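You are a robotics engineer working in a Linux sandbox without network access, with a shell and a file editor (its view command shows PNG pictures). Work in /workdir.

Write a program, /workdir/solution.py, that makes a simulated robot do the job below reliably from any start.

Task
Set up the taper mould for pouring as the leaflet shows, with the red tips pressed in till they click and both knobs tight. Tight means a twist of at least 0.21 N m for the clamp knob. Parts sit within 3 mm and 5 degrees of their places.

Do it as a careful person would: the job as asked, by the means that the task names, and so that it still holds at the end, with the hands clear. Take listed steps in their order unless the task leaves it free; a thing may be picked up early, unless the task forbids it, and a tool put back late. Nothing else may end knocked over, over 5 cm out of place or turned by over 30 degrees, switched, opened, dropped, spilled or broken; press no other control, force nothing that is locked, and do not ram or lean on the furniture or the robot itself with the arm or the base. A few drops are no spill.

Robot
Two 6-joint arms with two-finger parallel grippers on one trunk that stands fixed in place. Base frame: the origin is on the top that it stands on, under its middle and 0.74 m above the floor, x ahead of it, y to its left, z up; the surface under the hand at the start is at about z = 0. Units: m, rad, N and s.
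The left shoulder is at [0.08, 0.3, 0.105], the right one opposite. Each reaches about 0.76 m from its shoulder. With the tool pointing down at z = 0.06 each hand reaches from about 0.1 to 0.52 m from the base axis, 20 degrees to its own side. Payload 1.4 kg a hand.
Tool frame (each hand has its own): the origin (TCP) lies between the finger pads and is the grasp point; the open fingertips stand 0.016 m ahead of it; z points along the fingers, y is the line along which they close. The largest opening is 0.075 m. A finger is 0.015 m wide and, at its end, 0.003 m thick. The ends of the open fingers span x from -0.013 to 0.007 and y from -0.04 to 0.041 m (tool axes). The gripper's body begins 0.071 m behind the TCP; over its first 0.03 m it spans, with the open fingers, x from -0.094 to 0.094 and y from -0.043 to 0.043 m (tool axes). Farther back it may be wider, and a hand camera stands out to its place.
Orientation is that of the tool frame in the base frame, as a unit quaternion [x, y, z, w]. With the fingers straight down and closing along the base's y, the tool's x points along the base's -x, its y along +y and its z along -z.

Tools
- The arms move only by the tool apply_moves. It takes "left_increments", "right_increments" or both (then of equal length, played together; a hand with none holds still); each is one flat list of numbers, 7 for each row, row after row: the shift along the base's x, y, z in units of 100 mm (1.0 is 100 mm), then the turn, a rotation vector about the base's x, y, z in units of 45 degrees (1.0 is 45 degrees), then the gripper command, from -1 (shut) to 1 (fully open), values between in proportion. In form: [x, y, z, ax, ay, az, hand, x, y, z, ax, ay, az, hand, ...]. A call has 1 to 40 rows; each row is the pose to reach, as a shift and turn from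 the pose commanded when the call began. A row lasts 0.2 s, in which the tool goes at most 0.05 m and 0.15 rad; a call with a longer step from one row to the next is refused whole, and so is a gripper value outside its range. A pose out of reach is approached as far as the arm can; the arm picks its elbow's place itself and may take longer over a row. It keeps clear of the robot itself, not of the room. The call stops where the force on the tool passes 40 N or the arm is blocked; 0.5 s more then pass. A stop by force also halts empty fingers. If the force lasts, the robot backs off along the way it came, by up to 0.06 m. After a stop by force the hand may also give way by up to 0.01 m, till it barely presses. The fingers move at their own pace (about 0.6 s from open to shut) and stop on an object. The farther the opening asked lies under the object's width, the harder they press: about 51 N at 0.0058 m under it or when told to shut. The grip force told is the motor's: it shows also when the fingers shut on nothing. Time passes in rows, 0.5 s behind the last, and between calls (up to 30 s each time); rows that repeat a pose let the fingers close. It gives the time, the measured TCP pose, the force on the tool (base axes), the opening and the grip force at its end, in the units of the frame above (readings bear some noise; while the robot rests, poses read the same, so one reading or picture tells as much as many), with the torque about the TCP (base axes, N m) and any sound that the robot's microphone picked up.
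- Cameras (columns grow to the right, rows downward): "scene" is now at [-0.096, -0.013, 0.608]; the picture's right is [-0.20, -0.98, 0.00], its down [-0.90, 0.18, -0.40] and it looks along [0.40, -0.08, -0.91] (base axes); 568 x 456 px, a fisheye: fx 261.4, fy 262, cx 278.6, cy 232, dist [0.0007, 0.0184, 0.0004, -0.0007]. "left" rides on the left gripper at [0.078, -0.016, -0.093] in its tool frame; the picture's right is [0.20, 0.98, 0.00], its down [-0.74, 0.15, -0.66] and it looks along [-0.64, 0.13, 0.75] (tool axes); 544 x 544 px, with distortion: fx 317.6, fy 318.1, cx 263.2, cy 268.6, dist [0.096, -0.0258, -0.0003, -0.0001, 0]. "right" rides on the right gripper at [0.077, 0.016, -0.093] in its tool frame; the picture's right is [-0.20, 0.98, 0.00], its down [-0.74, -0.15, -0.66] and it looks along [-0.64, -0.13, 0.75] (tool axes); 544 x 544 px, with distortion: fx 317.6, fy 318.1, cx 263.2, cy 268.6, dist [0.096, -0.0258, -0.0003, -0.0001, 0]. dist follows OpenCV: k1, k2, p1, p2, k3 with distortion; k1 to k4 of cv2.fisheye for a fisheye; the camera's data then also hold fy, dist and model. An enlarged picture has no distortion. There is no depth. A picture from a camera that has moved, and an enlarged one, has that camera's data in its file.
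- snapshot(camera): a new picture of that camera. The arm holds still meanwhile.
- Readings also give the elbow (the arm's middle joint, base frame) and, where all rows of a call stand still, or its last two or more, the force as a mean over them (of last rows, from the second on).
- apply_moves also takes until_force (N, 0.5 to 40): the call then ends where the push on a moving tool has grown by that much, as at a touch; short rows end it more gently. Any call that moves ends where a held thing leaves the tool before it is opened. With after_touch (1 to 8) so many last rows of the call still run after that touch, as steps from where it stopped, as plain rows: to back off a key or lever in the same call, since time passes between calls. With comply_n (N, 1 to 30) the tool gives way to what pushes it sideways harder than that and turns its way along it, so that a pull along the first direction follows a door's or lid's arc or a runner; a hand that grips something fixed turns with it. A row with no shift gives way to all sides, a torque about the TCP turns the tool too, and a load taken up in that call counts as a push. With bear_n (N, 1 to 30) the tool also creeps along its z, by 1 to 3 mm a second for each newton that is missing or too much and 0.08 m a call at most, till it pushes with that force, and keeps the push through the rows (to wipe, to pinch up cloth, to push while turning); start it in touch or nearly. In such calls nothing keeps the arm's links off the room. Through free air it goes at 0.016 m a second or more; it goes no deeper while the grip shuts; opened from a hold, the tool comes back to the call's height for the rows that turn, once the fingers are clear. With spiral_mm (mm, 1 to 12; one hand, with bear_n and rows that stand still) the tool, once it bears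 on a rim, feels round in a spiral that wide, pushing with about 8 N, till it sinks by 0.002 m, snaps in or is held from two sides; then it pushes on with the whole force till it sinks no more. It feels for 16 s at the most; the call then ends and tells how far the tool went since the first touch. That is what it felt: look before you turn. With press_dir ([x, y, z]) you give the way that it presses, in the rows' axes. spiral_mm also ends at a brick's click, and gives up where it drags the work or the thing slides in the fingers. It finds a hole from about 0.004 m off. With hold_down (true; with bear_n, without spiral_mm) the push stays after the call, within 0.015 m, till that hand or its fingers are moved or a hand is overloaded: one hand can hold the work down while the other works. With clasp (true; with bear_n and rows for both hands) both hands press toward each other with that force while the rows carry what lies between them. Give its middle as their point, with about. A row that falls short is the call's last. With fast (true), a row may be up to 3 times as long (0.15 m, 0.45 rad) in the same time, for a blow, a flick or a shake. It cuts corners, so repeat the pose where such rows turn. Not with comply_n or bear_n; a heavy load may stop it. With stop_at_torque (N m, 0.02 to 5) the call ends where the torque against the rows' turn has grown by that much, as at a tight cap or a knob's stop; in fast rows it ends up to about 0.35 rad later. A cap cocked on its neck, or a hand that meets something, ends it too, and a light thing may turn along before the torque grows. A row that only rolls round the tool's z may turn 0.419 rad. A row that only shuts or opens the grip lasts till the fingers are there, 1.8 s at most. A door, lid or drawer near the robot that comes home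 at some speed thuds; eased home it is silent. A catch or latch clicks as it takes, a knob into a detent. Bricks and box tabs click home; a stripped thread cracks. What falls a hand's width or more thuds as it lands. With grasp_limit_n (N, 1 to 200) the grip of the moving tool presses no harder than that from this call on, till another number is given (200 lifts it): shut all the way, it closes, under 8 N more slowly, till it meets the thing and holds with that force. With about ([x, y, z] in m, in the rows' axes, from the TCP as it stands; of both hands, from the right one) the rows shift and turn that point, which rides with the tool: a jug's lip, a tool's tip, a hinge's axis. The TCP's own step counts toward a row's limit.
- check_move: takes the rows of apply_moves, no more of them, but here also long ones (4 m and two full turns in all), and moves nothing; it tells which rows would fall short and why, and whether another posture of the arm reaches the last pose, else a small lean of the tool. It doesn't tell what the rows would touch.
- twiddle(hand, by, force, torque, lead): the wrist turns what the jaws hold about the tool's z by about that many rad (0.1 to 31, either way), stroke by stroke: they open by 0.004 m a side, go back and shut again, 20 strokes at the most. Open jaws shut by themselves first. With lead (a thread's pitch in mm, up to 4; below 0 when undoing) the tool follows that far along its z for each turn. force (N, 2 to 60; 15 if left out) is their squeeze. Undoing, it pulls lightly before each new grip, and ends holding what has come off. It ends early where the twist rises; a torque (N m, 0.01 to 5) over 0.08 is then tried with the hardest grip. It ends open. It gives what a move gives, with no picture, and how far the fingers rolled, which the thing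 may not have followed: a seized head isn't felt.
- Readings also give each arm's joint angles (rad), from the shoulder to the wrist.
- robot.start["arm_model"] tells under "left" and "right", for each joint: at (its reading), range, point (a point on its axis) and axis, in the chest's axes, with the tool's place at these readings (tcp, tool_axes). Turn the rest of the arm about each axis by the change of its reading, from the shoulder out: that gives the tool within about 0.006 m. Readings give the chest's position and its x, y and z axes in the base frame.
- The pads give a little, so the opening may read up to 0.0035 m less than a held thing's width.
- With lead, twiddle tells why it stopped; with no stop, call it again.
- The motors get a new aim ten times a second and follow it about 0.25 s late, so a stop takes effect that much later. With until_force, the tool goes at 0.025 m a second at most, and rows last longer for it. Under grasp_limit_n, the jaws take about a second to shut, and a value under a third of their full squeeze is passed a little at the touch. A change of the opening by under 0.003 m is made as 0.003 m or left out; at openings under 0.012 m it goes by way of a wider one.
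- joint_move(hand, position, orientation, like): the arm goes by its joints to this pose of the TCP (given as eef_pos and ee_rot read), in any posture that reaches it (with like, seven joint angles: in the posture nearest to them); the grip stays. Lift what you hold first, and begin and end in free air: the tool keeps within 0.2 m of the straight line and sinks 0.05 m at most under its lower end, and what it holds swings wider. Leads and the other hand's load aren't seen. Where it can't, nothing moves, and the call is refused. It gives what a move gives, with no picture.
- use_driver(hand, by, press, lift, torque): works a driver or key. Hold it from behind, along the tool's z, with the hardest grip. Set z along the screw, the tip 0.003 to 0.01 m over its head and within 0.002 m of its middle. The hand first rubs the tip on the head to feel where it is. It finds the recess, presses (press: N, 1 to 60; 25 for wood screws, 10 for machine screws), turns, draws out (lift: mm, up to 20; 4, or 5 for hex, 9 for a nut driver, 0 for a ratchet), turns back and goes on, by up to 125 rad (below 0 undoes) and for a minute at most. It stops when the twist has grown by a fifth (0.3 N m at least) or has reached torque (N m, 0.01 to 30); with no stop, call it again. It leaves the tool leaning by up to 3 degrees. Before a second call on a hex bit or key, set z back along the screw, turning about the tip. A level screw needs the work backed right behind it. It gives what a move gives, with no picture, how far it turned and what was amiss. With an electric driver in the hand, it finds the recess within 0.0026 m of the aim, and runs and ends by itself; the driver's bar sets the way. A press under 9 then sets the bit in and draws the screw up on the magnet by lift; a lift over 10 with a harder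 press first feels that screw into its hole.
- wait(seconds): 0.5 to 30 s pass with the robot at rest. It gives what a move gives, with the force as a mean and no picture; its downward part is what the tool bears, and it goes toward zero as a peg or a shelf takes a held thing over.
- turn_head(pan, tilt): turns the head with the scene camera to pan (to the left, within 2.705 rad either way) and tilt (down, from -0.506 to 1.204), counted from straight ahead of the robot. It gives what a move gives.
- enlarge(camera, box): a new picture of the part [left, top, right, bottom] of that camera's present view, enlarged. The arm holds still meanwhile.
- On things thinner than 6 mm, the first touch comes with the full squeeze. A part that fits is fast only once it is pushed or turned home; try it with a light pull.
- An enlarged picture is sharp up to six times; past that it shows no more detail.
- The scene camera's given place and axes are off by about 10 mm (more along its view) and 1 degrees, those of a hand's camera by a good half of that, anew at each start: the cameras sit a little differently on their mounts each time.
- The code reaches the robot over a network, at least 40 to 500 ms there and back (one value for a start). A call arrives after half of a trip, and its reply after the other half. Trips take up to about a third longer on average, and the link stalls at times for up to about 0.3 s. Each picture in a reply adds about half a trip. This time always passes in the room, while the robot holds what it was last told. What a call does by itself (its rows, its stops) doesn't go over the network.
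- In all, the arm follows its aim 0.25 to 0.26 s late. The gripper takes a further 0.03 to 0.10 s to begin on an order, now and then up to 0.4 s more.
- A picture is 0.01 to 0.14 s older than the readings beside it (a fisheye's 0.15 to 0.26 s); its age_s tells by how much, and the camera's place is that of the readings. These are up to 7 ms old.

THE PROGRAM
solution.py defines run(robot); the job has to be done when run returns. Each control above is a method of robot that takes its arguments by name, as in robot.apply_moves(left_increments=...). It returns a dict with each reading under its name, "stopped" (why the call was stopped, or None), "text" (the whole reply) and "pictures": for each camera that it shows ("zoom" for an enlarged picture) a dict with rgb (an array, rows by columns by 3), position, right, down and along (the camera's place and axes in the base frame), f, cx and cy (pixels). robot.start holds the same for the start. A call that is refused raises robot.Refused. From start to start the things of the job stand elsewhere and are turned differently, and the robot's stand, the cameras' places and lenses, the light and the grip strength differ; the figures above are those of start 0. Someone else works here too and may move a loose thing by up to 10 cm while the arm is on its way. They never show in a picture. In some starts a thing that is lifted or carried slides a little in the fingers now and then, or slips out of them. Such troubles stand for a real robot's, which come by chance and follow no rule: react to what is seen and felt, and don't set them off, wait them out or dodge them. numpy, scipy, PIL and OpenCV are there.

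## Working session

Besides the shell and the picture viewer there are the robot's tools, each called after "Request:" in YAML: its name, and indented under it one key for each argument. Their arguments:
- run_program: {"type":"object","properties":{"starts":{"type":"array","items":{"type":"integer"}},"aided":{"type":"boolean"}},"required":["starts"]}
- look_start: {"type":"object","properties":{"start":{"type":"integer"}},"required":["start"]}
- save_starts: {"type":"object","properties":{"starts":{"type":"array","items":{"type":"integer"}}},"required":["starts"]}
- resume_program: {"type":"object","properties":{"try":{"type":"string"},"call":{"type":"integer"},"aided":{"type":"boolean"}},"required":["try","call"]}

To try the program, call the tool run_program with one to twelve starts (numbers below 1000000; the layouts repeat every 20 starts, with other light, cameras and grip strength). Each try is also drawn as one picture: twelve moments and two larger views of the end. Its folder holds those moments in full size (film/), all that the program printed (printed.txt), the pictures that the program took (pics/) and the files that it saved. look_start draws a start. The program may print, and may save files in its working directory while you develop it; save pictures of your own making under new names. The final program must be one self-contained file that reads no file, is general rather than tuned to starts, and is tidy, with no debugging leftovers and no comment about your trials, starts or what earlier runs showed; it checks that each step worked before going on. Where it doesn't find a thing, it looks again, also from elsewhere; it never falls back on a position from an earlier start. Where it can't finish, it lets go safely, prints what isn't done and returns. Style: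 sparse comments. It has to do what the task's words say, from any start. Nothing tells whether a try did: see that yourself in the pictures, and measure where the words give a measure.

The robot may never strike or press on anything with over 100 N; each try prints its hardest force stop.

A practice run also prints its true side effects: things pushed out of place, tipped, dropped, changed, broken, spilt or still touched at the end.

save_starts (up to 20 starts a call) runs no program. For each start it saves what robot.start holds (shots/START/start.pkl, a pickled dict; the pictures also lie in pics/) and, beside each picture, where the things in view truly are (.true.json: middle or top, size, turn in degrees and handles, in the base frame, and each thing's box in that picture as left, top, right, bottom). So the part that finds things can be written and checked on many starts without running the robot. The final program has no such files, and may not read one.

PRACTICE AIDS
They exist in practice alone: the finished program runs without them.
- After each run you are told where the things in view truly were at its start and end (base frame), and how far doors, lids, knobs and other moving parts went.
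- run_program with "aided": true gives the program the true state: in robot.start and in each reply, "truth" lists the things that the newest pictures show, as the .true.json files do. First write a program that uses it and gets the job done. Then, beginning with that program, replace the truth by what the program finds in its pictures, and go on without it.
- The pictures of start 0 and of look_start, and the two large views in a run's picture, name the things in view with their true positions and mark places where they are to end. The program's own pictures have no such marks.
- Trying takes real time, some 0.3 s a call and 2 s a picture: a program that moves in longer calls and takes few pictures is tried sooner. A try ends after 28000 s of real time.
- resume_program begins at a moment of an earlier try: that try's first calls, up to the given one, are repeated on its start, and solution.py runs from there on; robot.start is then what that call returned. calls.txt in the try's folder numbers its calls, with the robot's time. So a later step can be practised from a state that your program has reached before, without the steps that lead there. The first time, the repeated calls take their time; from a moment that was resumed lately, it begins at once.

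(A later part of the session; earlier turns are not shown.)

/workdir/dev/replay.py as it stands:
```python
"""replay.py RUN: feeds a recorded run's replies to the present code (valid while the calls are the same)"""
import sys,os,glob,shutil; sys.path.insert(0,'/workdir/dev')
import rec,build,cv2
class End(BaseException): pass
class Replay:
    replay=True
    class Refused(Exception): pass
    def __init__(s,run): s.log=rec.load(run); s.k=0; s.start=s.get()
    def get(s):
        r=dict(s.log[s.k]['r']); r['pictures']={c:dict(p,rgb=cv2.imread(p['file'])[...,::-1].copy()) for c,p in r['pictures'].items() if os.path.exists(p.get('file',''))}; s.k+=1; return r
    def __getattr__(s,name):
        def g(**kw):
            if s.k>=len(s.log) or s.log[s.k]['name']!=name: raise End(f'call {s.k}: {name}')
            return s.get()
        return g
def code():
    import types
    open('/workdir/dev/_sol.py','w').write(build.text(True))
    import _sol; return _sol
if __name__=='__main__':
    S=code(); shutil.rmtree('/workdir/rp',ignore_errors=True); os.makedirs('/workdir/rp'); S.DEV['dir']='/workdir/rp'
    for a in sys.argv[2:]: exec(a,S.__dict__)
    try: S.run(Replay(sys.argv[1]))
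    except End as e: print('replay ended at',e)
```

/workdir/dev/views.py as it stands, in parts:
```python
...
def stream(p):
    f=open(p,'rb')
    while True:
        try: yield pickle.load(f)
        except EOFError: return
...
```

```bash
cd /workdir; sed -n 331,620p src/7_job.py
```

```text
        body.constrain(residual, [0.4 * MM, 0.5 * DEG, 0.5 * DEG])

    def sight(self, way):
        """Looks at the held part and its place, with the hand's camera and from above. Tells whether both are seen."""
        room, arm, body, guide = self.room, way.arm, way.body, way.guide
        if not arm.holds():
            raise Trouble(f"the {body.kind.name} has slipped out")
        spots = [body.corners(), at(way.goal(), np.array([body.kind.low, body.kind.high]) * 1.5)]
        place_seen = part_seen = False
        for camera, wide in ((arm.camera, True), (arm.camera, False), (room.scene, True)):
            view = room.look(camera, np.vstack(spots + [guide.corners()] * wide))
            if wide:
                place_seen |= bool(room.check(camera, room.base, spread(2, 1, 0.1, 0.1), view=view))
            if guide is not room.base or not wide:
                room.check(camera, guide, view=view)
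            part_seen |= bool(room.check(camera, body, *arm.slips(), view=view))
        return place_seen and part_seen

    def carry(self, arm, guide, seat, ledge, press):
        """Brings the held part over a seat, turned as suits the arm."""
        room, body = self.room, arm.held
        if not arm.holds():
            raise Trouble(f"the {body.kind.name} has slipped out")
        way = Way(arm, guide, seat, ledge, press)
        cost, turn, _ = rate_places(room, arm, body, way.goal(), [inv(body.T)], ledge, press)[0]
        if cost == math.inf:
            return None
        way.seat = way.seat @ flat(0, 0, 0, turn)
        room.travel(arm, arm.reach(way.tool(ledge + HOVER + 5 * MM)))
        return way

    def insert(self, way):
        """Gets the held part as far in as it will go. Tells whether it clicked."""
        kind, clicked = way.body.kind, False
        for again in range(4):
            if not way.entered():
                way.hover(2 * MM if again and kind is TUBE else HOVER)  # a wedged tube would lift the brace
            if not self.sight(way) and not way.entered():
                raise Trouble(f"the {kind.name} or its place is not seen")
            way.report("hover")  # dev
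            if not way.entered():
                way.land()
            if kind is TIP:
                clicked = way.click()
            else:
                way.lower()
                if way.height() > 2.5 * MM and way.arm.holds():
                    way.feel()
                    way.lower()
            way.body.loosen(way.arm.play(CREEP))
            self.sight(way)
            way.report("down")  # dev
            if clicked or way.home():
                return clicked
        if not way.entered(1.2 * MM if kind is TUBE else 2.5 * MM):
            way.hover()
            self.put_down(way.arm)
            raise Trouble(f"the {kind.name} doesn't go in")
        return False

    def release(self, way):
        way.body.attach(way.guide)
        way.arm.held = None
        way.arm.let_go(way.body.kind.width + SNUG, BACK)

    def place(self, arm, guide, seat):
        room, body, kind = self.room, arm.held, arm.held.kind
        way = Way(arm, guide, seat, kind.ledge, kind.press)
        if not way.entered():
            way = self.carry(arm, guide, seat, kind.ledge, kind.press)
        if way is None:
            self.put_down(arm)
            raise Trouble(f"the {kind.name} can't be put in as it is held")
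        if kind is KNOB:
            return self.screw_on(way)
        clicked = self.insert(way)
        self.release(way)
        body.loosen(spread(1, 1, 2))
        seen = any(room.check(camera, body, spread(2, 2, 6)) for camera in (arm.camera, room.scene))
        way.report("released")  # dev
        if not (clicked or way.home(2.5 * MM)):
            raise Trouble(f"the {kind.name} is not right down")
        note("SEATED", kind.name, "" if seen else "UNSEEN")  # dev
        self.seat(body, way.seat, guide)

    def seat(self, body, seat, guide):
        body.put(seat, spread(body.kind.play, 0.1, 0.3, 0.1), guide)
        body.seated = True

    def screw_on(self, way):
        thread = Thread(self.room, way.arm, way.body, way.seat, inv(way.body.T))
        for _ in range(3):
            self.insert(way)
            if thread.engage(way):
                break
        self.seat(way.body, way.seat @ flat(0, 0, 0, thread.start), way.guide)
        way.arm.held = None
        thread.sink()
        thread.screw()

    def clamp(self):
        """Tightens the higher of the knobs that may still give."""
        room = self.room
        self.part = knob = max((body for body in room.parts[KNOB] if not body.sure), key=lambda body: body.T[2, 3])
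        place = knob.T[:3, 3].copy()
        cost, arm, G = plan(room, knob, knob.world(), 0, 0)
        note("==== CLAMP", arm.hand, "cost %.1f lean %.0f" % (cost, 180 - tilt_of(G) / DEG), place / MM)  # dev
        if cost == math.inf:
            raise Trouble("the knob is out of reach")
        self.approach(arm, knob, G)
        Thread(room, arm, knob, flat(*place, yaw_of(knob.T)), G).screw()

    def inspect(self, kind):
        """Looks over the parts from above; one that has come up again is to be pressed home anew."""
        room = self.room
        self.withdraw()
        room.check(room.scene, room.base, NUDGED)
        for body in room.parts[kind]:
            seat = body.T
            seen = room.see(room.look(room.scene, body.corners()), body, 0.55, spread(0.4, 0.5, 5))
            body.sure = body.seated = not seen or body.T[2, 3] < seat[2, 3] + 3 * MM
            note("INSPECT", kind.name, seen, unstep(inv(seat) @ body.T)[:3] / MM, body.sure, *true_of(body))  # dev
            if body.sure:
                self.seat(body, seat, body.parent)

    def put_down(self, arm, spots=None):
        """Sets the held part back where it came from, or on the bare table; if need be, askew as it sits in the fingers."""
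        body = arm.held
        places = [(None, T) for T in spots or self.room.free_spots(body)[:30] if body.kind is not PIN]
        for held, (holder, T) in itertools.product((body.T, self.origin[2]), places if spots else [self.origin[:2]] + places):
            body.T = held
            way = self.carry(arm, holder, T, body.kind.draw - 8 * MM if holder else 0, 4)
            if way:
                way.hover()
                way.lower()
                self.release(way)
                body.put(way.seat, spread(1.5, 1.5, 0.1, 0.1), holder)
                return
        raise Trouble(f"there is no place for the {body.kind.name}")

    def prospect(self, body, goals):
        """What it would cost to bring a part to a goal with the mould at its full height."""
        room, shadow = self.room, self.room.parts[SHADOW][0]
        if ORDER.index(body.kind) > ORDER.index(TUBE):
            shadow.put(room.base.T, spread(0, 0))
        cost = min(plan(room, body, goal, body.kind.ledge, body.kind.press)[0] for goal in goals)
        shadow.known = False
        return cost

    def relay(self, body, goals, limit=math.inf):
        """Moves a part to a spot from which a hand can bring it to a goal at less than that cost. Tells whether it did."""
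        room, was, options, spots = self.room, (body.T, body.parent), [], self.room.free_spots(body)
        for spot in [spots[k] for k in room.rng.permutation(len(spots))[:80] if body.kind is not PIN]:
            body.T, body.parent = spot, None
            onward = self.prospect(body, goals)
            body.T, body.parent = was
            if onward < limit:
                cost, arm, G = plan(room, body, spot, 0, 0)
                options += [(cost + onward, arm, G, spot)] * int(cost < math.inf)
            if len(options) == 8:
                break
        if options:
            cost, arm, G, spot = min(options, key=lambda option: option[0])
            note("==== RELAY", body.kind.name, arm.hand, cost, spot[:2, 3], yaw_of(spot) / DEG)  # dev
            self.pick(arm, body, G, body.kind.draw)
            self.put_down(arm, [spot])
        return bool(options)

    def make_room(self):
        """Moves aside what the growing mould would put out of reach."""
        room = self.room
        for body in room.parts[TROUGH] + room.parts[KNOB] + room.parts[BRIDGE]:
            under = room.base.world() @ pose(TROUGH.seats[0] * (body.kind is BRIDGE))
            goals = [under @ pose(seat) for seat in body.kind.seats]
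            if body.known and self.prospect(body, goals) > 20 and room.base.kind.shape.distance(at(inv(room.base.T), body.corners())).min() < 0.08:
                self.relay(body, goals)

    def pairs(self, kind):
        """Waiting parts and free seats, those on the left first; a part that is half in keeps its seat."""
        room = self.room
        guide, parts = room.parts[kind.guide][0], room.parts[kind]
        waiting = sorted((b for b in parts if b.found() and not b.seated), key=lambda b: (b.parent is not guide, b.failures, -b.middle()[1]))
        seats = sorted(map(pose, kind.seats), key=lambda seat: -(guide.world() @ seat)[1, 3])
        users = [[b for b in parts if b.found() and b.parent is guide and length(b.T[:2, 3] - seat[:2, 3]) < 0.015] for seat in seats]
        return [(body, seat) for body in waiting for seat, user in zip(seats, users)
                if body in user or not user and body.parent is not guide]

    def fit(self, kind):
        """Brings one part of a kind into place."""
        room = self.room
        self.finder.search([BASE, kind] + [holder for holder in HOLDERS if HOLDERS[holder][0] is kind])
        guide, pairs = room.parts[kind.guide][0], self.pairs(kind)
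        if not pairs or not guide.found():
            raise Trouble(f"no {kind.name if guide.found() else guide.kind.name} is found")
        arm = self.busy()
        if arm:
            return self.place(arm, guide, next(seat for body, seat in pairs if body is arm.held))
        choices, limit = [], DEAR if kind is TIP else 1e3
        for body, seat in pairs:
            if not choices or best[0] > (limit if body is pairs[0][0] else 1e3):
                choices.append((*plan(room, body, guide.world() @ seat, kind.ledge, kind.press), body, seat))
                best = min(choices, key=lambda choice: choice[0])
        cost, arm, G, body, seat = best
        note("==== PLAN", kind.name, arm.hand, "cost %.1f lean %.0f" % (cost, 180 - tilt_of(G) / DEG), seat[0, 3])  # dev
        self.part, waiting = body, body.parent is not guide
        if cost > limit and waiting and self.relay(body, [guide.world() @ seat], cost - 3):
            return
        if cost == math.inf:
            raise Trouble(f"the {kind.name} is out of reach")
        self.pick(arm, body, G, kind.draw * waiting)
        self.place(arm, guide, seat)

    def withdraw(self):
        """Takes both arms out of the way; only a part that is held stays in the hand."""
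        for arm in self.room.arms:
            if arm.held and not arm.holds():
                note("LOST", arm.held.kind.name, arm.held.middle(), [(t["centre"], t["tilt"]) for t in DEV["rec"].truth if t["name"] == NAMES[arm.held.kind.name]])  # dev
                arm.held.put(self.origin[1], spread(3, 3, 0.3, 0.5), self.origin[0])
                arm.held.known, arm.held = False, None
            if not arm.held and arm.opening == 0:
                arm.relax()
                arm.let_go(arm.gap + 0.012, BACK)
        for arm in sorted(self.room.arms, key=lambda arm: arm.world()[2, 3]):
            self.room.park(arm)

    def attempt(self, action, *args):
        """Does a step; where it fails, clears the view and takes stock."""
        for retry in range(4):
            try:
                if retry:
                    self.withdraw()
                    self.finder.review()
                else:
                    action(*args)
                break
            except (Trouble, self.robot.Refused) as trouble:
                print("Looking again:", trouble)
                note("!!!! TROUBLE", trouble)  # dev
                if self.part:
                    self.part.failures += 1
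        halt() if retry else 0  # dev

    def assemble(self):
        for kind in ORDER:
            parts = self.room.parts[kind]
            if kind is BRACE and not parts[0].seated:
                self.attempt(self.make_room)
            for _ in range(2 * kind.count + 9):
                if not all(body.seated for body in parts):
                    checkpoint(self, kind)  # dev
                    self.attempt(self.fit, kind)
                elif not all(body.sure for body in parts):
                    self.attempt(self.clamp) if kind is KNOB else self.attempt(self.inspect, kind)
            if not all(body.seated for body in parts):
                raise Trouble(f"a {kind.name} could not be fitted")

    def finish(self):
        if self.busy() and self.busy().holds():
            self.put_down(self.busy())
        self.withdraw()
        self.room.check(self.room.scene, self.room.base)  # dev
        state(self.room)  # dev

    def report(self):
        left = [(sum(not body.sure for body in self.room.parts[kind]), kind.name) for kind in ORDER]
        left = ", ".join(f"{count} x {name}" for count, name in left if count)
        print(f"Not done: {left} still to be fitted." if left else "The mould is set up.")


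def run(robot):
    robot = Rec(robot)  # dev
    if resume(robot):  # dev
        return  # dev
    job = Job(robot)
    if "main" in OPT:  # dev
        return globals()[OPT["main"]](job)  # dev
    for stage in (job.begin, job.assemble, job.finish):
        try:
            stage()
        except (Trouble, robot.Refused) as trouble:
            print("Stopped:", trouble)
            note("!!!! STOPPED", trouble)  # dev
    job.report()
```

```bash
cd /workdir; cat dev/hooks.py dev/build.py dev/ed.py; cat dev/t_p.py; ls dev; ls; ls runs 2>/dev/null | tail -20
```

```text
# ================================================================ dev hooks
import os, pickle, time, sys
np.set_printoptions(precision=2, suppress=True, linewidth=200)
OPT = {}
DEV = dict(rec=None, log=None, k=0, dir='.')


def note(*a):
    if DEV['log'] is None:
        DEV['log'] = open(DEV['dir'] + '/notes.txt', 'w')
    r = DEV['rec']
    print(f'[{r.n} {r.t:.0f}s]' if r else '', *a, file=DEV['log'], flush=True)


def trace(view, body, M, x, edges, shown, share, surprise, A, z):
    DEV['k'] += 1
    arm = view.camera.parent
    with open(DEV['dir'] + '/fits.pkl', 'ab') as f:
        pickle.dump(dict(k=DEV['k'], n=DEV['rec'].n, cam=view.camera.name, kind=body.kind.name, slot=int(body.slots[0]), M=M, x=x, A=A, z=z, lens=view.camera.lens, share=share, shown=shown, world=body.world(), camT=view.camera.T,
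                         q=arm and arm.q, way=arm and arm.way, sent=arm and arm.sent, held=bool(arm and arm.held), truth=DEV['rec'].truth), f)
    note(f'  see#{DEV["k"]} {view.camera.name} {body.kind.name} n={len(edges)} shown={shown:.2f} share={share:.2f} chi={surprise:.0f}',
         (x[:3] / MM).round(1), (x[3:6] / DEG).round(1))
    if share > 0.4:
        uv, normal, J, scale = view.project(M, x, edges)
        d, s = view.nearest_edges(uv, normal, edges['cue'], max(3, round(np.median(scale) * 1.2 * MM)))
        with open(DEV['dir'] + '/res.pkl', 'ab') as f:
            pickle.dump((DEV['k'], view.camera.name, body.kind.name, edges, (d / scale / MM).astype('f4'), s.astype('f4'), scale.astype('f4')), f)
    if OPT.get('draw', True):
        im = view.rgb[..., ::-1].copy()
        for X, c in ((np.zeros(7), (255, 0, 255)), (x, (0, 255, 0))):
            for p in view.project(M, X, edges)[0]:
                if np.abs(p).max() < 2000:
                    cv2.circle(im, tuple(np.rint(p * 8).astype(int).tolist()), 7, c, -1, cv2.LINE_AA, 3)
        cv2.imwrite(f'{DEV["dir"]}/see{DEV["k"]:04d}.jpg', im, [cv2.IMWRITE_JPEG_QUALITY, 80])


NAMES = dict(base='mould base', tip='mould tip', brace='tube brace', tube='mould tube', trough='pouring trough',
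             knob='clamp knob', bridge='wick bridge', pin='wick pin')


def state(room, only=None):
    truth = DEV['rec'].truth
    for b in room.bodies():
        if only is not None and b not in only:
            continue
        m = b.middle()
        c = [t for t in truth if t['name'] == NAMES.get(b.kind.name)]
        t = min(c, key=lambda t: length(t['centre'] - m)) if c else None
        sd = np.sqrt(np.diag(b.against(None) @ room.belief.P @ b.against(None).T))
        note('   ', b.kind.name, (m / MM).round(1), 'yaw %.1f tilt %.1f' % (yaw_of(b.world()) / DEG, tilt_of(b.world()) / DEG), 'sd', (sd[:3] / MM).round(1),
             *(('true', (np.array(t['centre']) / MM).round(), t['yaw'], t['tilt']) if t and length(t['centre'] - m) < 0.05 else ()))


class Rec:
    def __init__(s, robot):
        s.r, s.Refused, s.start, s.n, s.t, s.truth = robot, robot.Refused, robot.start, 0, 0.0, []
        s.f = None if type(robot).__name__ == 'Replay' else open('log.pkl', 'wb')
        DEV['rec'] = s
        s.put('start', {}, robot.start)

    def put(s, name, kw, r):
        s.t = r.get('time', s.t)
        t = r.get('truth')
        if t:
            s.truth = t['things'] if isinstance(t, dict) else t
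        if s.f:
            d = dict(r, pictures={c: dict(p, rgb=None) for c, p in r.get('pictures', {}).items()})
            pickle.dump(dict(n=s.n, name=name, kw=kw, r=d, tag=''), s.f)
            s.f.flush()

    def __getattr__(s, name):
        if name.startswith('__'):
        f = getattr(s.r, name)

        def g(**kw):
            r = f(**kw)
            s.n += 1
            if s.n > OPT.get('cap', 2500):
                raise SystemError('call cap')
            s.put(name, kw, r)
            return r
        return g


def sounds(r):
    return [l for l in r['text'].splitlines() if not l.startswith(('left', 'right', 'time', 'chest', 'head'))] or ''


def true_of(body):
    m = body.middle()
    c = [t for t in DEV['rec'].truth if t['name'] == NAMES.get(body.kind.name) and length(t['centre'] - m) < 0.02]
    return ('true', c[0]['centre'], c[0]['foot_top_z'], c[0]['tilt']) if c else ()


def _ids():
    g = globals()
    return {k: v for k, v in g.items() if isinstance(v, Kind) or k in ('Job', 'Room', 'Finder', 'Belief', 'Arm', 'Camera', 'Body', 'Shape', 'Frame', 'View', 'Survey', 'Way', 'Thread', 'Linkage')}


def checkpoint(job, kind, extra=None):
    job.extra = extra
    ids = {id(v): k for k, v in _ids().items()}
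    ids[id(job.robot)] = 'robot'

    class P(pickle.Pickler):
        def persistent_id(s, o):
            return ids.get(id(o))
    ids[id(job.finder.first)] = 'first'
    for a in job.room.arms:
        a.reply = dict(a.reply, pictures={})
    with open(f'{DEV["dir"]}/cp{DEV["rec"].n:04d}.pkl', 'wb') as f:
        P(f).dump(job)
    if OPT.get('until') == kind.name:
        raise Trouble('until ' + kind.name)


def halt():
    DEV['troubles'] = DEV.get('troubles', 0) + 1
    if DEV['troubles'] >= OPT.get('troubles', 99):
        raise Trouble('too many troubles')


def load_checkpoint(path, robot):
    ids = dict(_ids(), robot=robot, first=True)

    class U(pickle.Unpickler):
        def persistent_load(s, k):
            return ids[k]
    return U(open(path, 'rb')).load()


def resume(robot):
    if 'cp' not in OPT:
        return False
    job = load_checkpoint(OPT['cp'], robot)
    robot.n = int(OPT['cp'][-8:-4])
    try:
        (OPT.get('then') or Job.assemble)(job)
    except Trouble as trouble:
        print("Not done:", trouble)
    return True


"""build.py [dev]: concatenate src into solution.py; without dev, lines marked '# dev' are dropped"""
import sys,glob
def text(dev):
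    t=''.join(open(f).read() for f in sorted(glob.glob('/workdir/src/[0-9]_*.py')))
    if not dev: return ''.join(l for l in t.splitlines(True) if not l.rstrip().endswith('# dev'))
    return t+open('/workdir/dev/hooks.py').read()
if __name__=='__main__':
    dev=len(sys.argv)>1
    t=text(dev)+''.join('\n'+a for a in sys.argv[2:])+('\n' if dev else '')
    compile(t,'solution.py','exec'); open('/workdir/solution.py','w').write(t); print(len(t.splitlines()),'lines')
def sub(p,a,b):
    p='/workdir/'+(p if '/' in p else __import__('glob').glob(f'/workdir/src/{p}_*.py')[0][9:])
    t=open(p).read(); assert t.count(a)==1,(p,t.count(a),a); open(p,'w').write(t.replace(a,b))
def cut(p,a,b,new):
    p='/workdir/'+(p if '/' in p else __import__('glob').glob(f'/workdir/src/{p}_*.py')[0][9:])
    t=open(p).read(); i=t.index(a); j=t.index(b,i) if b else len(t); open(p,'w').write(t[:i]+new+t[j:])
"""t_p.py [layouts]: the planner alone on the frozen layouts"""
from replay import *
S=code(); globals().update({k:v for k,v in S.__dict__.items() if not k.startswith('__')}); DEV['dir']='/workdir/rp'
import time,types
LAY=pickle.load(open('/workdir/dev/layouts.pkl','rb'))
def prepared(k):
    job=Job(types.SimpleNamespace(start=pickle.load(open(f'/workdir/shots/{k}/start.pkl','rb')),Refused=KeyError,check_move=lambda **k:dict(text=""))); room=job.room
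    room.park=lambda *a:0; room.walls.solids=LAY[k]['walls']
    for kind,g in room.parts.items():
        for b,(T,known) in zip(g,LAY[k]['parts'][kind.name]):
            if known: b.put(T,spread(1,1),b.parent)
    for a in room.arms: a.q=PARK.copy(); a.causes=a.causes_at(a.q); a.calibrated=True
    return job
if __name__=='__main__':
  for k in [int(a) for a in sys.argv[1:]] or range(20):
    job=prepared(k); room=job.room; out=[]; t=time.time()
    def put_down(arm,spots): job.b.put(spots[0],spread(1,1)); out.append(f'RELAY[{job.b.kind.name} {arm.hand[0]} {spots[0][:2,3]}]')
    def pick(arm,body,G,draw): job.b,job.G=body,G
    def place(arm,guide,seat):
        b=job.b; out.append(f'{arm.hand[0]}{180-tilt_of(job.G)/DEG:.0f}'+(f'@{at(job.G,PAD)[0]/MM:.0f}' if b.kind.long else '')+(f'({job.c:.0f})' if job.c>6 else ''))
        b.put(seat,spread(1,1),guide); b.seated=True
    def note(*a):
        if a[0]=='==== PLAN': job.c=float(a[3].split()[1]); out.extend([f'<{job.c:.0f}>']*(job.c>DEAR and a[1]=='tip'))
    job.put_down,job.pick,job.place,S.note=put_down,pick,place,note; job.finder.search=lambda k:0
    for kind in ORDER:
        if kind is BRACE: job.make_room()
        out.append(kind.name[:3].upper())
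        for _ in range(12):
            if not all(b.seated for b in room.parts[kind]):
                try: job.fit(kind)
                except Trouble as e: out.append('**X**'); break
    print(k,*out,'%.0fs'%(time.time()-t),flush=True)
__pycache__
_sol.py
a7.py
base005.pkl
build.py
calls.py
carve.py
ed.py
fake.py
hooks.py
hull-1.npy
hull1.npy
layouts.pkl
m_base.py
m_base2.py
m_fing.py
m_k.py
m_k2.py
m_k3.py
m_kin.py
m_kin2.py
m_kin3.py
m_knob.py
m_knob2.py
m_parts.py
m_ramp.py
m_self.py
m_self2.py
meas.py
mk_layouts.py
rec.py
replay.py
res.py
simple.py
slides.py
slips.py
t1.py
t_20.py
t_30.py
t_balls.py
t_balls2.py
t_c.py
t_c2.py
t_f.py
t_f2.py
t_f3.py
t_f4.py
t_find.py
t_k.py
t_p.py
t_p2.py
tr.py
truth.py
views.py
x.py
dev
mont.py
old
pics
rp
runs
shots
solution.py
src
src_028
src_032
src_033
start0
032_start20
032_start28
032_start30
032_start31
032_start32
032_start34
032_start38
032_start39
033_start40
033_start41
033_start42
033_start43
033_start45
033_start46
033_start47
033_start49
033_start50
033_start51
033_start52
033_start58
```

```bash
cd /workdir; cat dev/x.py dev/views.py dev/fake.py; ls runs/033_start58 | head -20; nproc; free -g
```

```text
import replay,numpy as np,cv2,collections
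from views import *
S=replay.code(); globals().update({k:v for k,v in S.__dict__.items() if not k.startswith('__')})
def outline(self, eye):
    facing = ((eye - self.edges["point"]) * self.edges["inward"]).sum(1)*np.sign(eye[2]-self.edges["point"][:,2])
    found = [self.edges[self.edges["side"] * facing >= 0]]
    for (x, zs, r, cue, weight), s in itertools.product(self.rods, (-1, 1)):
        d = eye[:2] / MM - [x, 0]
        a = math.atan2(d[1], d[0]) + s * math.acos(r / max(length(d), r))
        out = np.array([math.cos(a), math.sin(a), 0])
        found.append(edge_points(r * out + [x, 0, 0] + zs[:, None] * UP, UP, -out, cue, weight))
    return np.concatenate(found)
def pin(cue,w,cue2=ANY):
    s = Shape().drum(0, 134.6, 154, 7).drum(0, 0, 134.6, 1.4).rod(0, 135, 153, 7, cue).rod(0, 0, 130, 1.4, cue2, w)
    return s.ring(0, 153.7, 6.8, cue, 1, FAR).ring(0, 134.8, 6.9, cue, 1, NEAR)
V={'old':(pin(LIGHT,.3),Shape.outline),'flip':(pin(LIGHT,.3),outline),'any':(pin(ANY,.3),outline),'any.6':(pin(ANY,.6),outline),'dark.6':(pin(ANY,.6,DARK),outline)}
rng=np.random.default_rng(0)
res=collections.defaultdict(list)
for run in (41,42,43,45,46,47,49,51,52):
  seen=set()
  for e,v in views(f'033_start{run}','pin',S):
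    if e['n'] in seen or e['shown']<0.5: continue
    seen.add(e['n'])
    M=e['M']; C=linalg.block_diag(spread(1.5,1.5,1.5,1.2),1e-4)**2; eye=inv(M)[:3,3]
    row=[]
    for name,(sh,ol) in V.items():
        edges=ol(sh,eye); edges=edges[~sh.hides(edges['point'],eye,-0.0006)]
        if not e['held']: edges=edges[edges['point'][:,2]>0.046]
        edges=edges[v.inside(v.pixel(at(M,edges['point'])))]
        if len(edges)<14: continue
        fits=[v.track(M,x,C,edges,(5,3,2,2)) for x in v.guesses(M,C,edges,rng)]
        f=max(fits,key=lambda f:f[1]); row.append(f[1])
        M2=M@flat(0.018,0.012); fits=[v.track(M2,x,C,edges,(5,3,2,2)) for x in v.guesses(M2,C,edges,rng)]
        res['off',e['cam']=='scene',name].append(max(f[1] for f in fits))
        res['on',e['cam']=='scene',name].append(f[1])
for k,a in sorted(res.items()): print(k,len(a),np.percentile(a,(0,5,25,50,75,95,100)).round(2))
import sys,pickle,glob,os,cv2,numpy as np,json
def stream(p):
    f=open(p,'rb')
    while True:
        try: yield pickle.load(f)
        except EOFError: return
def pictures(run):
    """call number -> (file, meta)"""
    files=sorted(glob.glob(f'/workdir/runs/{run}/pics/*_zoom.png'),key=lambda p:int(os.path.basename(p).split('_')[0]))
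    calls=[e for e in stream(f'/workdir/runs/{run}/log.pkl') if e['name']=='enlarge']
    return {e['n']:(p,e['r']['pictures']['zoom']) for e,p in zip(calls,files)}
class Cam:
    def __init__(s,lens): s.lens=lens
def views(run,kind,S,cams=('left','right','scene')):
    pics=pictures(run)
    for e in stream(f'/workdir/runs/{run}/fits.pkl'):
        if e['kind']==kind and e['cam'] in cams and e['n'] in pics:
            p,meta=pics[e['n']]
            v=S.View(dict(meta,rgb=cv2.imread(p)[...,::-1]),Cam(e['lens']))
            yield e,v
"""fake.py LAYOUT [slip call numbers]: kinematic stand-in, vision always says yes"""
from t_p import *
import traceback
class Fake:
    class Refused(Exception): pass
    def __init__(s,job):
        s.job=job; s.T={a.hand:a.ideal.fk(a.q) for a in job.room.arms}; s.gap={h:.05 for h in s.T}; s.t=0; s.n=0; s.strokes=0; s.slips=[]
        s.start=s.reply()
    def reply(s,stopped=None):
        r=dict(time=s.t,stopped=stopped,text='',pictures={})
        for h,T in s.T.items():
            q=Linkage(h).ik(T,-.05); assert q is not None,(h,T)
            r.update({h+'_eef_pos':T[:3,3],h+'_ee_rot':Rotation.from_matrix(T[:3,:3]).as_quat(),h+'_joint angles':np.insert(q,2,0),h+'_finger_gap':s.gap[h],h+'_ft_force':[0,0,0],h+'_moment':[0,0,.5*(s.strokes>31)],h+'_grip_force':0})
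        return r
    def apply_moves(s,**kw):
        s.n+=1
        for h in s.T:
            if h+'_increments' in kw:
                rows=np.reshape(kw[h+'_increments'],(-1,7)); x=rows[-1]; s.t+=.2*len(rows)+.5
                s.T[h]=pose(s.T[h][:3,3]+x[:3]/10,rot(x[3:6]*math.pi/4)@s.T[h][:3,:3])
                if x[6]>-1: s.gap[h]=(x[6]+1)/2*.075
                elif 'grasp_limit_n' in kw:
                    p=at(s.T[h],PAD); b=min((b for b in s.job.room.bodies() if b.kind in ORDER and (not b.seated or b.kind is KNOB)),key=lambda b:b.kind.shape.distance(at(inv(b.world()),[p]))[0]); s.gap[h]=b.kind.width
                elif s.n in s.slips: s.gap[h]=0
        if 'stop_at_torque' in kw:
            s.strokes+=1
            if s.strokes>31: return s.reply('torque')
        return s.reply()
    def check_move(s,**kw): return dict(text="")
    def enlarge(s,camera,box):
        assert box[2]>box[0]
        return dict(pictures=dict(zoom=dict(rgb=np.zeros((64,64,3),'u1'),f=100,cx=32,cy=32)))
job=prepared(int(sys.argv[1])); f=Fake(job); f.slips=[int(a) for a in sys.argv[2:]]; r=Rec.__new__(Rec); r.__dict__.update(r=f,Refused=f.Refused,n=0,t=0,truth=[],f=None); DEV['rec']=r
job.robot=job.room.robot=r; del job.room.park
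for a in job.room.arms: a.robot=r; a.sent=f.T[a.hand]; a.read(f.start); a.calibrated=True; a.lag*=0
S.STIFFNESS*=1e3
Room.see=lambda *a,**k: True
S.checkpoint=lambda *a:0
t=time.time(); job.assemble(); job.finish(); job.report(); print(r.n,'calls',f.t,'s','cpu',time.time()-t)
calls.txt
cp0077.pkl
cp0128.pkl
cp0154.pkl
cp0179.pkl
cp0206.pkl
cp0300.pkl
cp0388.pkl
cp0471.pkl
cp0559.pkl
cp0641.pkl
film
film.png
fits.pkl
log.pkl
notes.txt
pics
printed.txt
res.pkl
see0001.jpg
2
               total        used        free      shared  buff/cache   available
Mem:               3           0           3           0           0           3
Swap:              0           0           0
```

```bash
cd /workdir/dev; diff -rq ../src ../src_033; cat replay.py | head -40; cat > y.py <<'E'
from views import *
import collections
R=collections.defaultdict(list)
for run in sorted(glob.glob('/workdir/runs/03[23]_*')):
    last=None
    for e in stream(run+'/fits.pkl'):
        key=(e['n'],e['slot'])
        if key!=last: R[e['kind'],e['cam']=='scene',e['held']].append(e['share'])
        last=key
for k,a in sorted(R.items()): print(k,len(a),np.percentile(a,(1,5,15,50,85)).round(2))
E
python3 y.py; grep -h INSPECT ../runs/033_*/notes.txt | awk '{print $4,$5}' | sort | uniq -c
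```

```text
"""replay.py RUN: feeds a recorded run's replies to the present code (valid while the calls are the same)"""
import sys,os,glob,shutil; sys.path.insert(0,'/workdir/dev')
import rec,build,cv2
class End(BaseException): pass
class Replay:
    replay=True
    class Refused(Exception): pass
    def __init__(s,run): s.log=rec.load(run); s.k=0; s.start=s.get()
    def get(s):
        r=dict(s.log[s.k]['r']); r['pictures']={c:dict(p,rgb=cv2.imread(p['file'])[...,::-1].copy()) for c,p in r['pictures'].items() if os.path.exists(p.get('file',''))}; s.k+=1; return r
    def __getattr__(s,name):
        def g(**kw):
            if s.k>=len(s.log) or s.log[s.k]['name']!=name: raise End(f'call {s.k}: {name}')
            return s.get()
        return g
def code():
    import types
    open('/workdir/dev/_sol.py','w').write(build.text(True))
    import _sol; return _sol
if __name__=='__main__':
    S=code(); shutil.rmtree('/workdir/rp',ignore_errors=True); os.makedirs('/workdir/rp'); S.DEV['dir']='/workdir/rp'
    for a in sys.argv[2:]: exec(a,S.__dict__)
    try: S.run(Replay(sys.argv[1]))
    except End as e: print('replay ended at',e)
('base', False, False) 397 [0.41 0.58 0.67 0.82 0.94]
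('base', False, True) 627 [0.17 0.32 0.56 0.73 0.84]
('base', True, False) 1108 [0.13 0.5  0.61 0.76 0.96]
('brace', False, False) 62 [0.5  0.59 0.68 0.79 0.86]
('brace', False, True) 445 [0.37 0.49 0.59 0.71 0.82]
('brace', True, False) 265 [0.45 0.56 0.63 0.73 0.83]
('bridge', False, False) 50 [0.03 0.17 0.51 0.69 0.81]
('bridge', False, True) 110 [0.08 0.13 0.23 0.6  0.8 ]
('bridge', True, False) 157 [0.14 0.2  0.48 0.81 0.95]
('knob', False, False) 342 [0.14 0.22 0.41 0.74 0.83]
('knob', False, True) 189 [0.46 0.54 0.68 0.77 0.83]
('knob', True, False) 154 [0.08 0.31 0.4  0.78 0.85]
('pin', False, False) 114 [0.06 0.29 0.33 0.46 0.61]
('pin', False, True) 82 [0.44 0.47 0.53 0.63 0.73]
('pin', True, False) 68 [0.76 0.86 0.91 1.   1.  ]
('pin block', False, False) 63 [0.16 0.28 0.31 0.41 0.48]
('pin block', True, False) 165 [0.05 0.31 0.41 0.97 1.  ]
('tip', False, False) 397 [0.14 0.38 0.63 0.81 0.9 ]
('tip', False, True) 510 [0.37 0.49 0.57 0.75 0.9 ]
('tip', True, False) 240 [0.09 0.12 0.55 0.89 1.  ]
('trough', False, False) 75 [0.73 0.79 0.86 0.92 0.97]
('trough', False, True) 253 [0.31 0.74 0.77 0.86 0.91]
('trough', True, False) 185 [0.19 0.28 0.87 0.94 0.98]
('tube', False, False) 304 [0.61 0.68 0.72 0.81 0.98]
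('tube', False, True) 447 [0.47 0.63 0.7  0.76 0.82]
('tube', True, False) 142 [0.62 0.69 0.83 0.95 0.99]
('tube rack', False, False) 85 [0.73 0.76 0.81 0.91 0.96]
('tube rack', True, False) 41 [0.83 0.86 0.93 0.96 0.98]
     11 brace True
      1 bridge False
      8 bridge True
     15 pin True
     55 tip True
     11 trough True
     55 tube True
```

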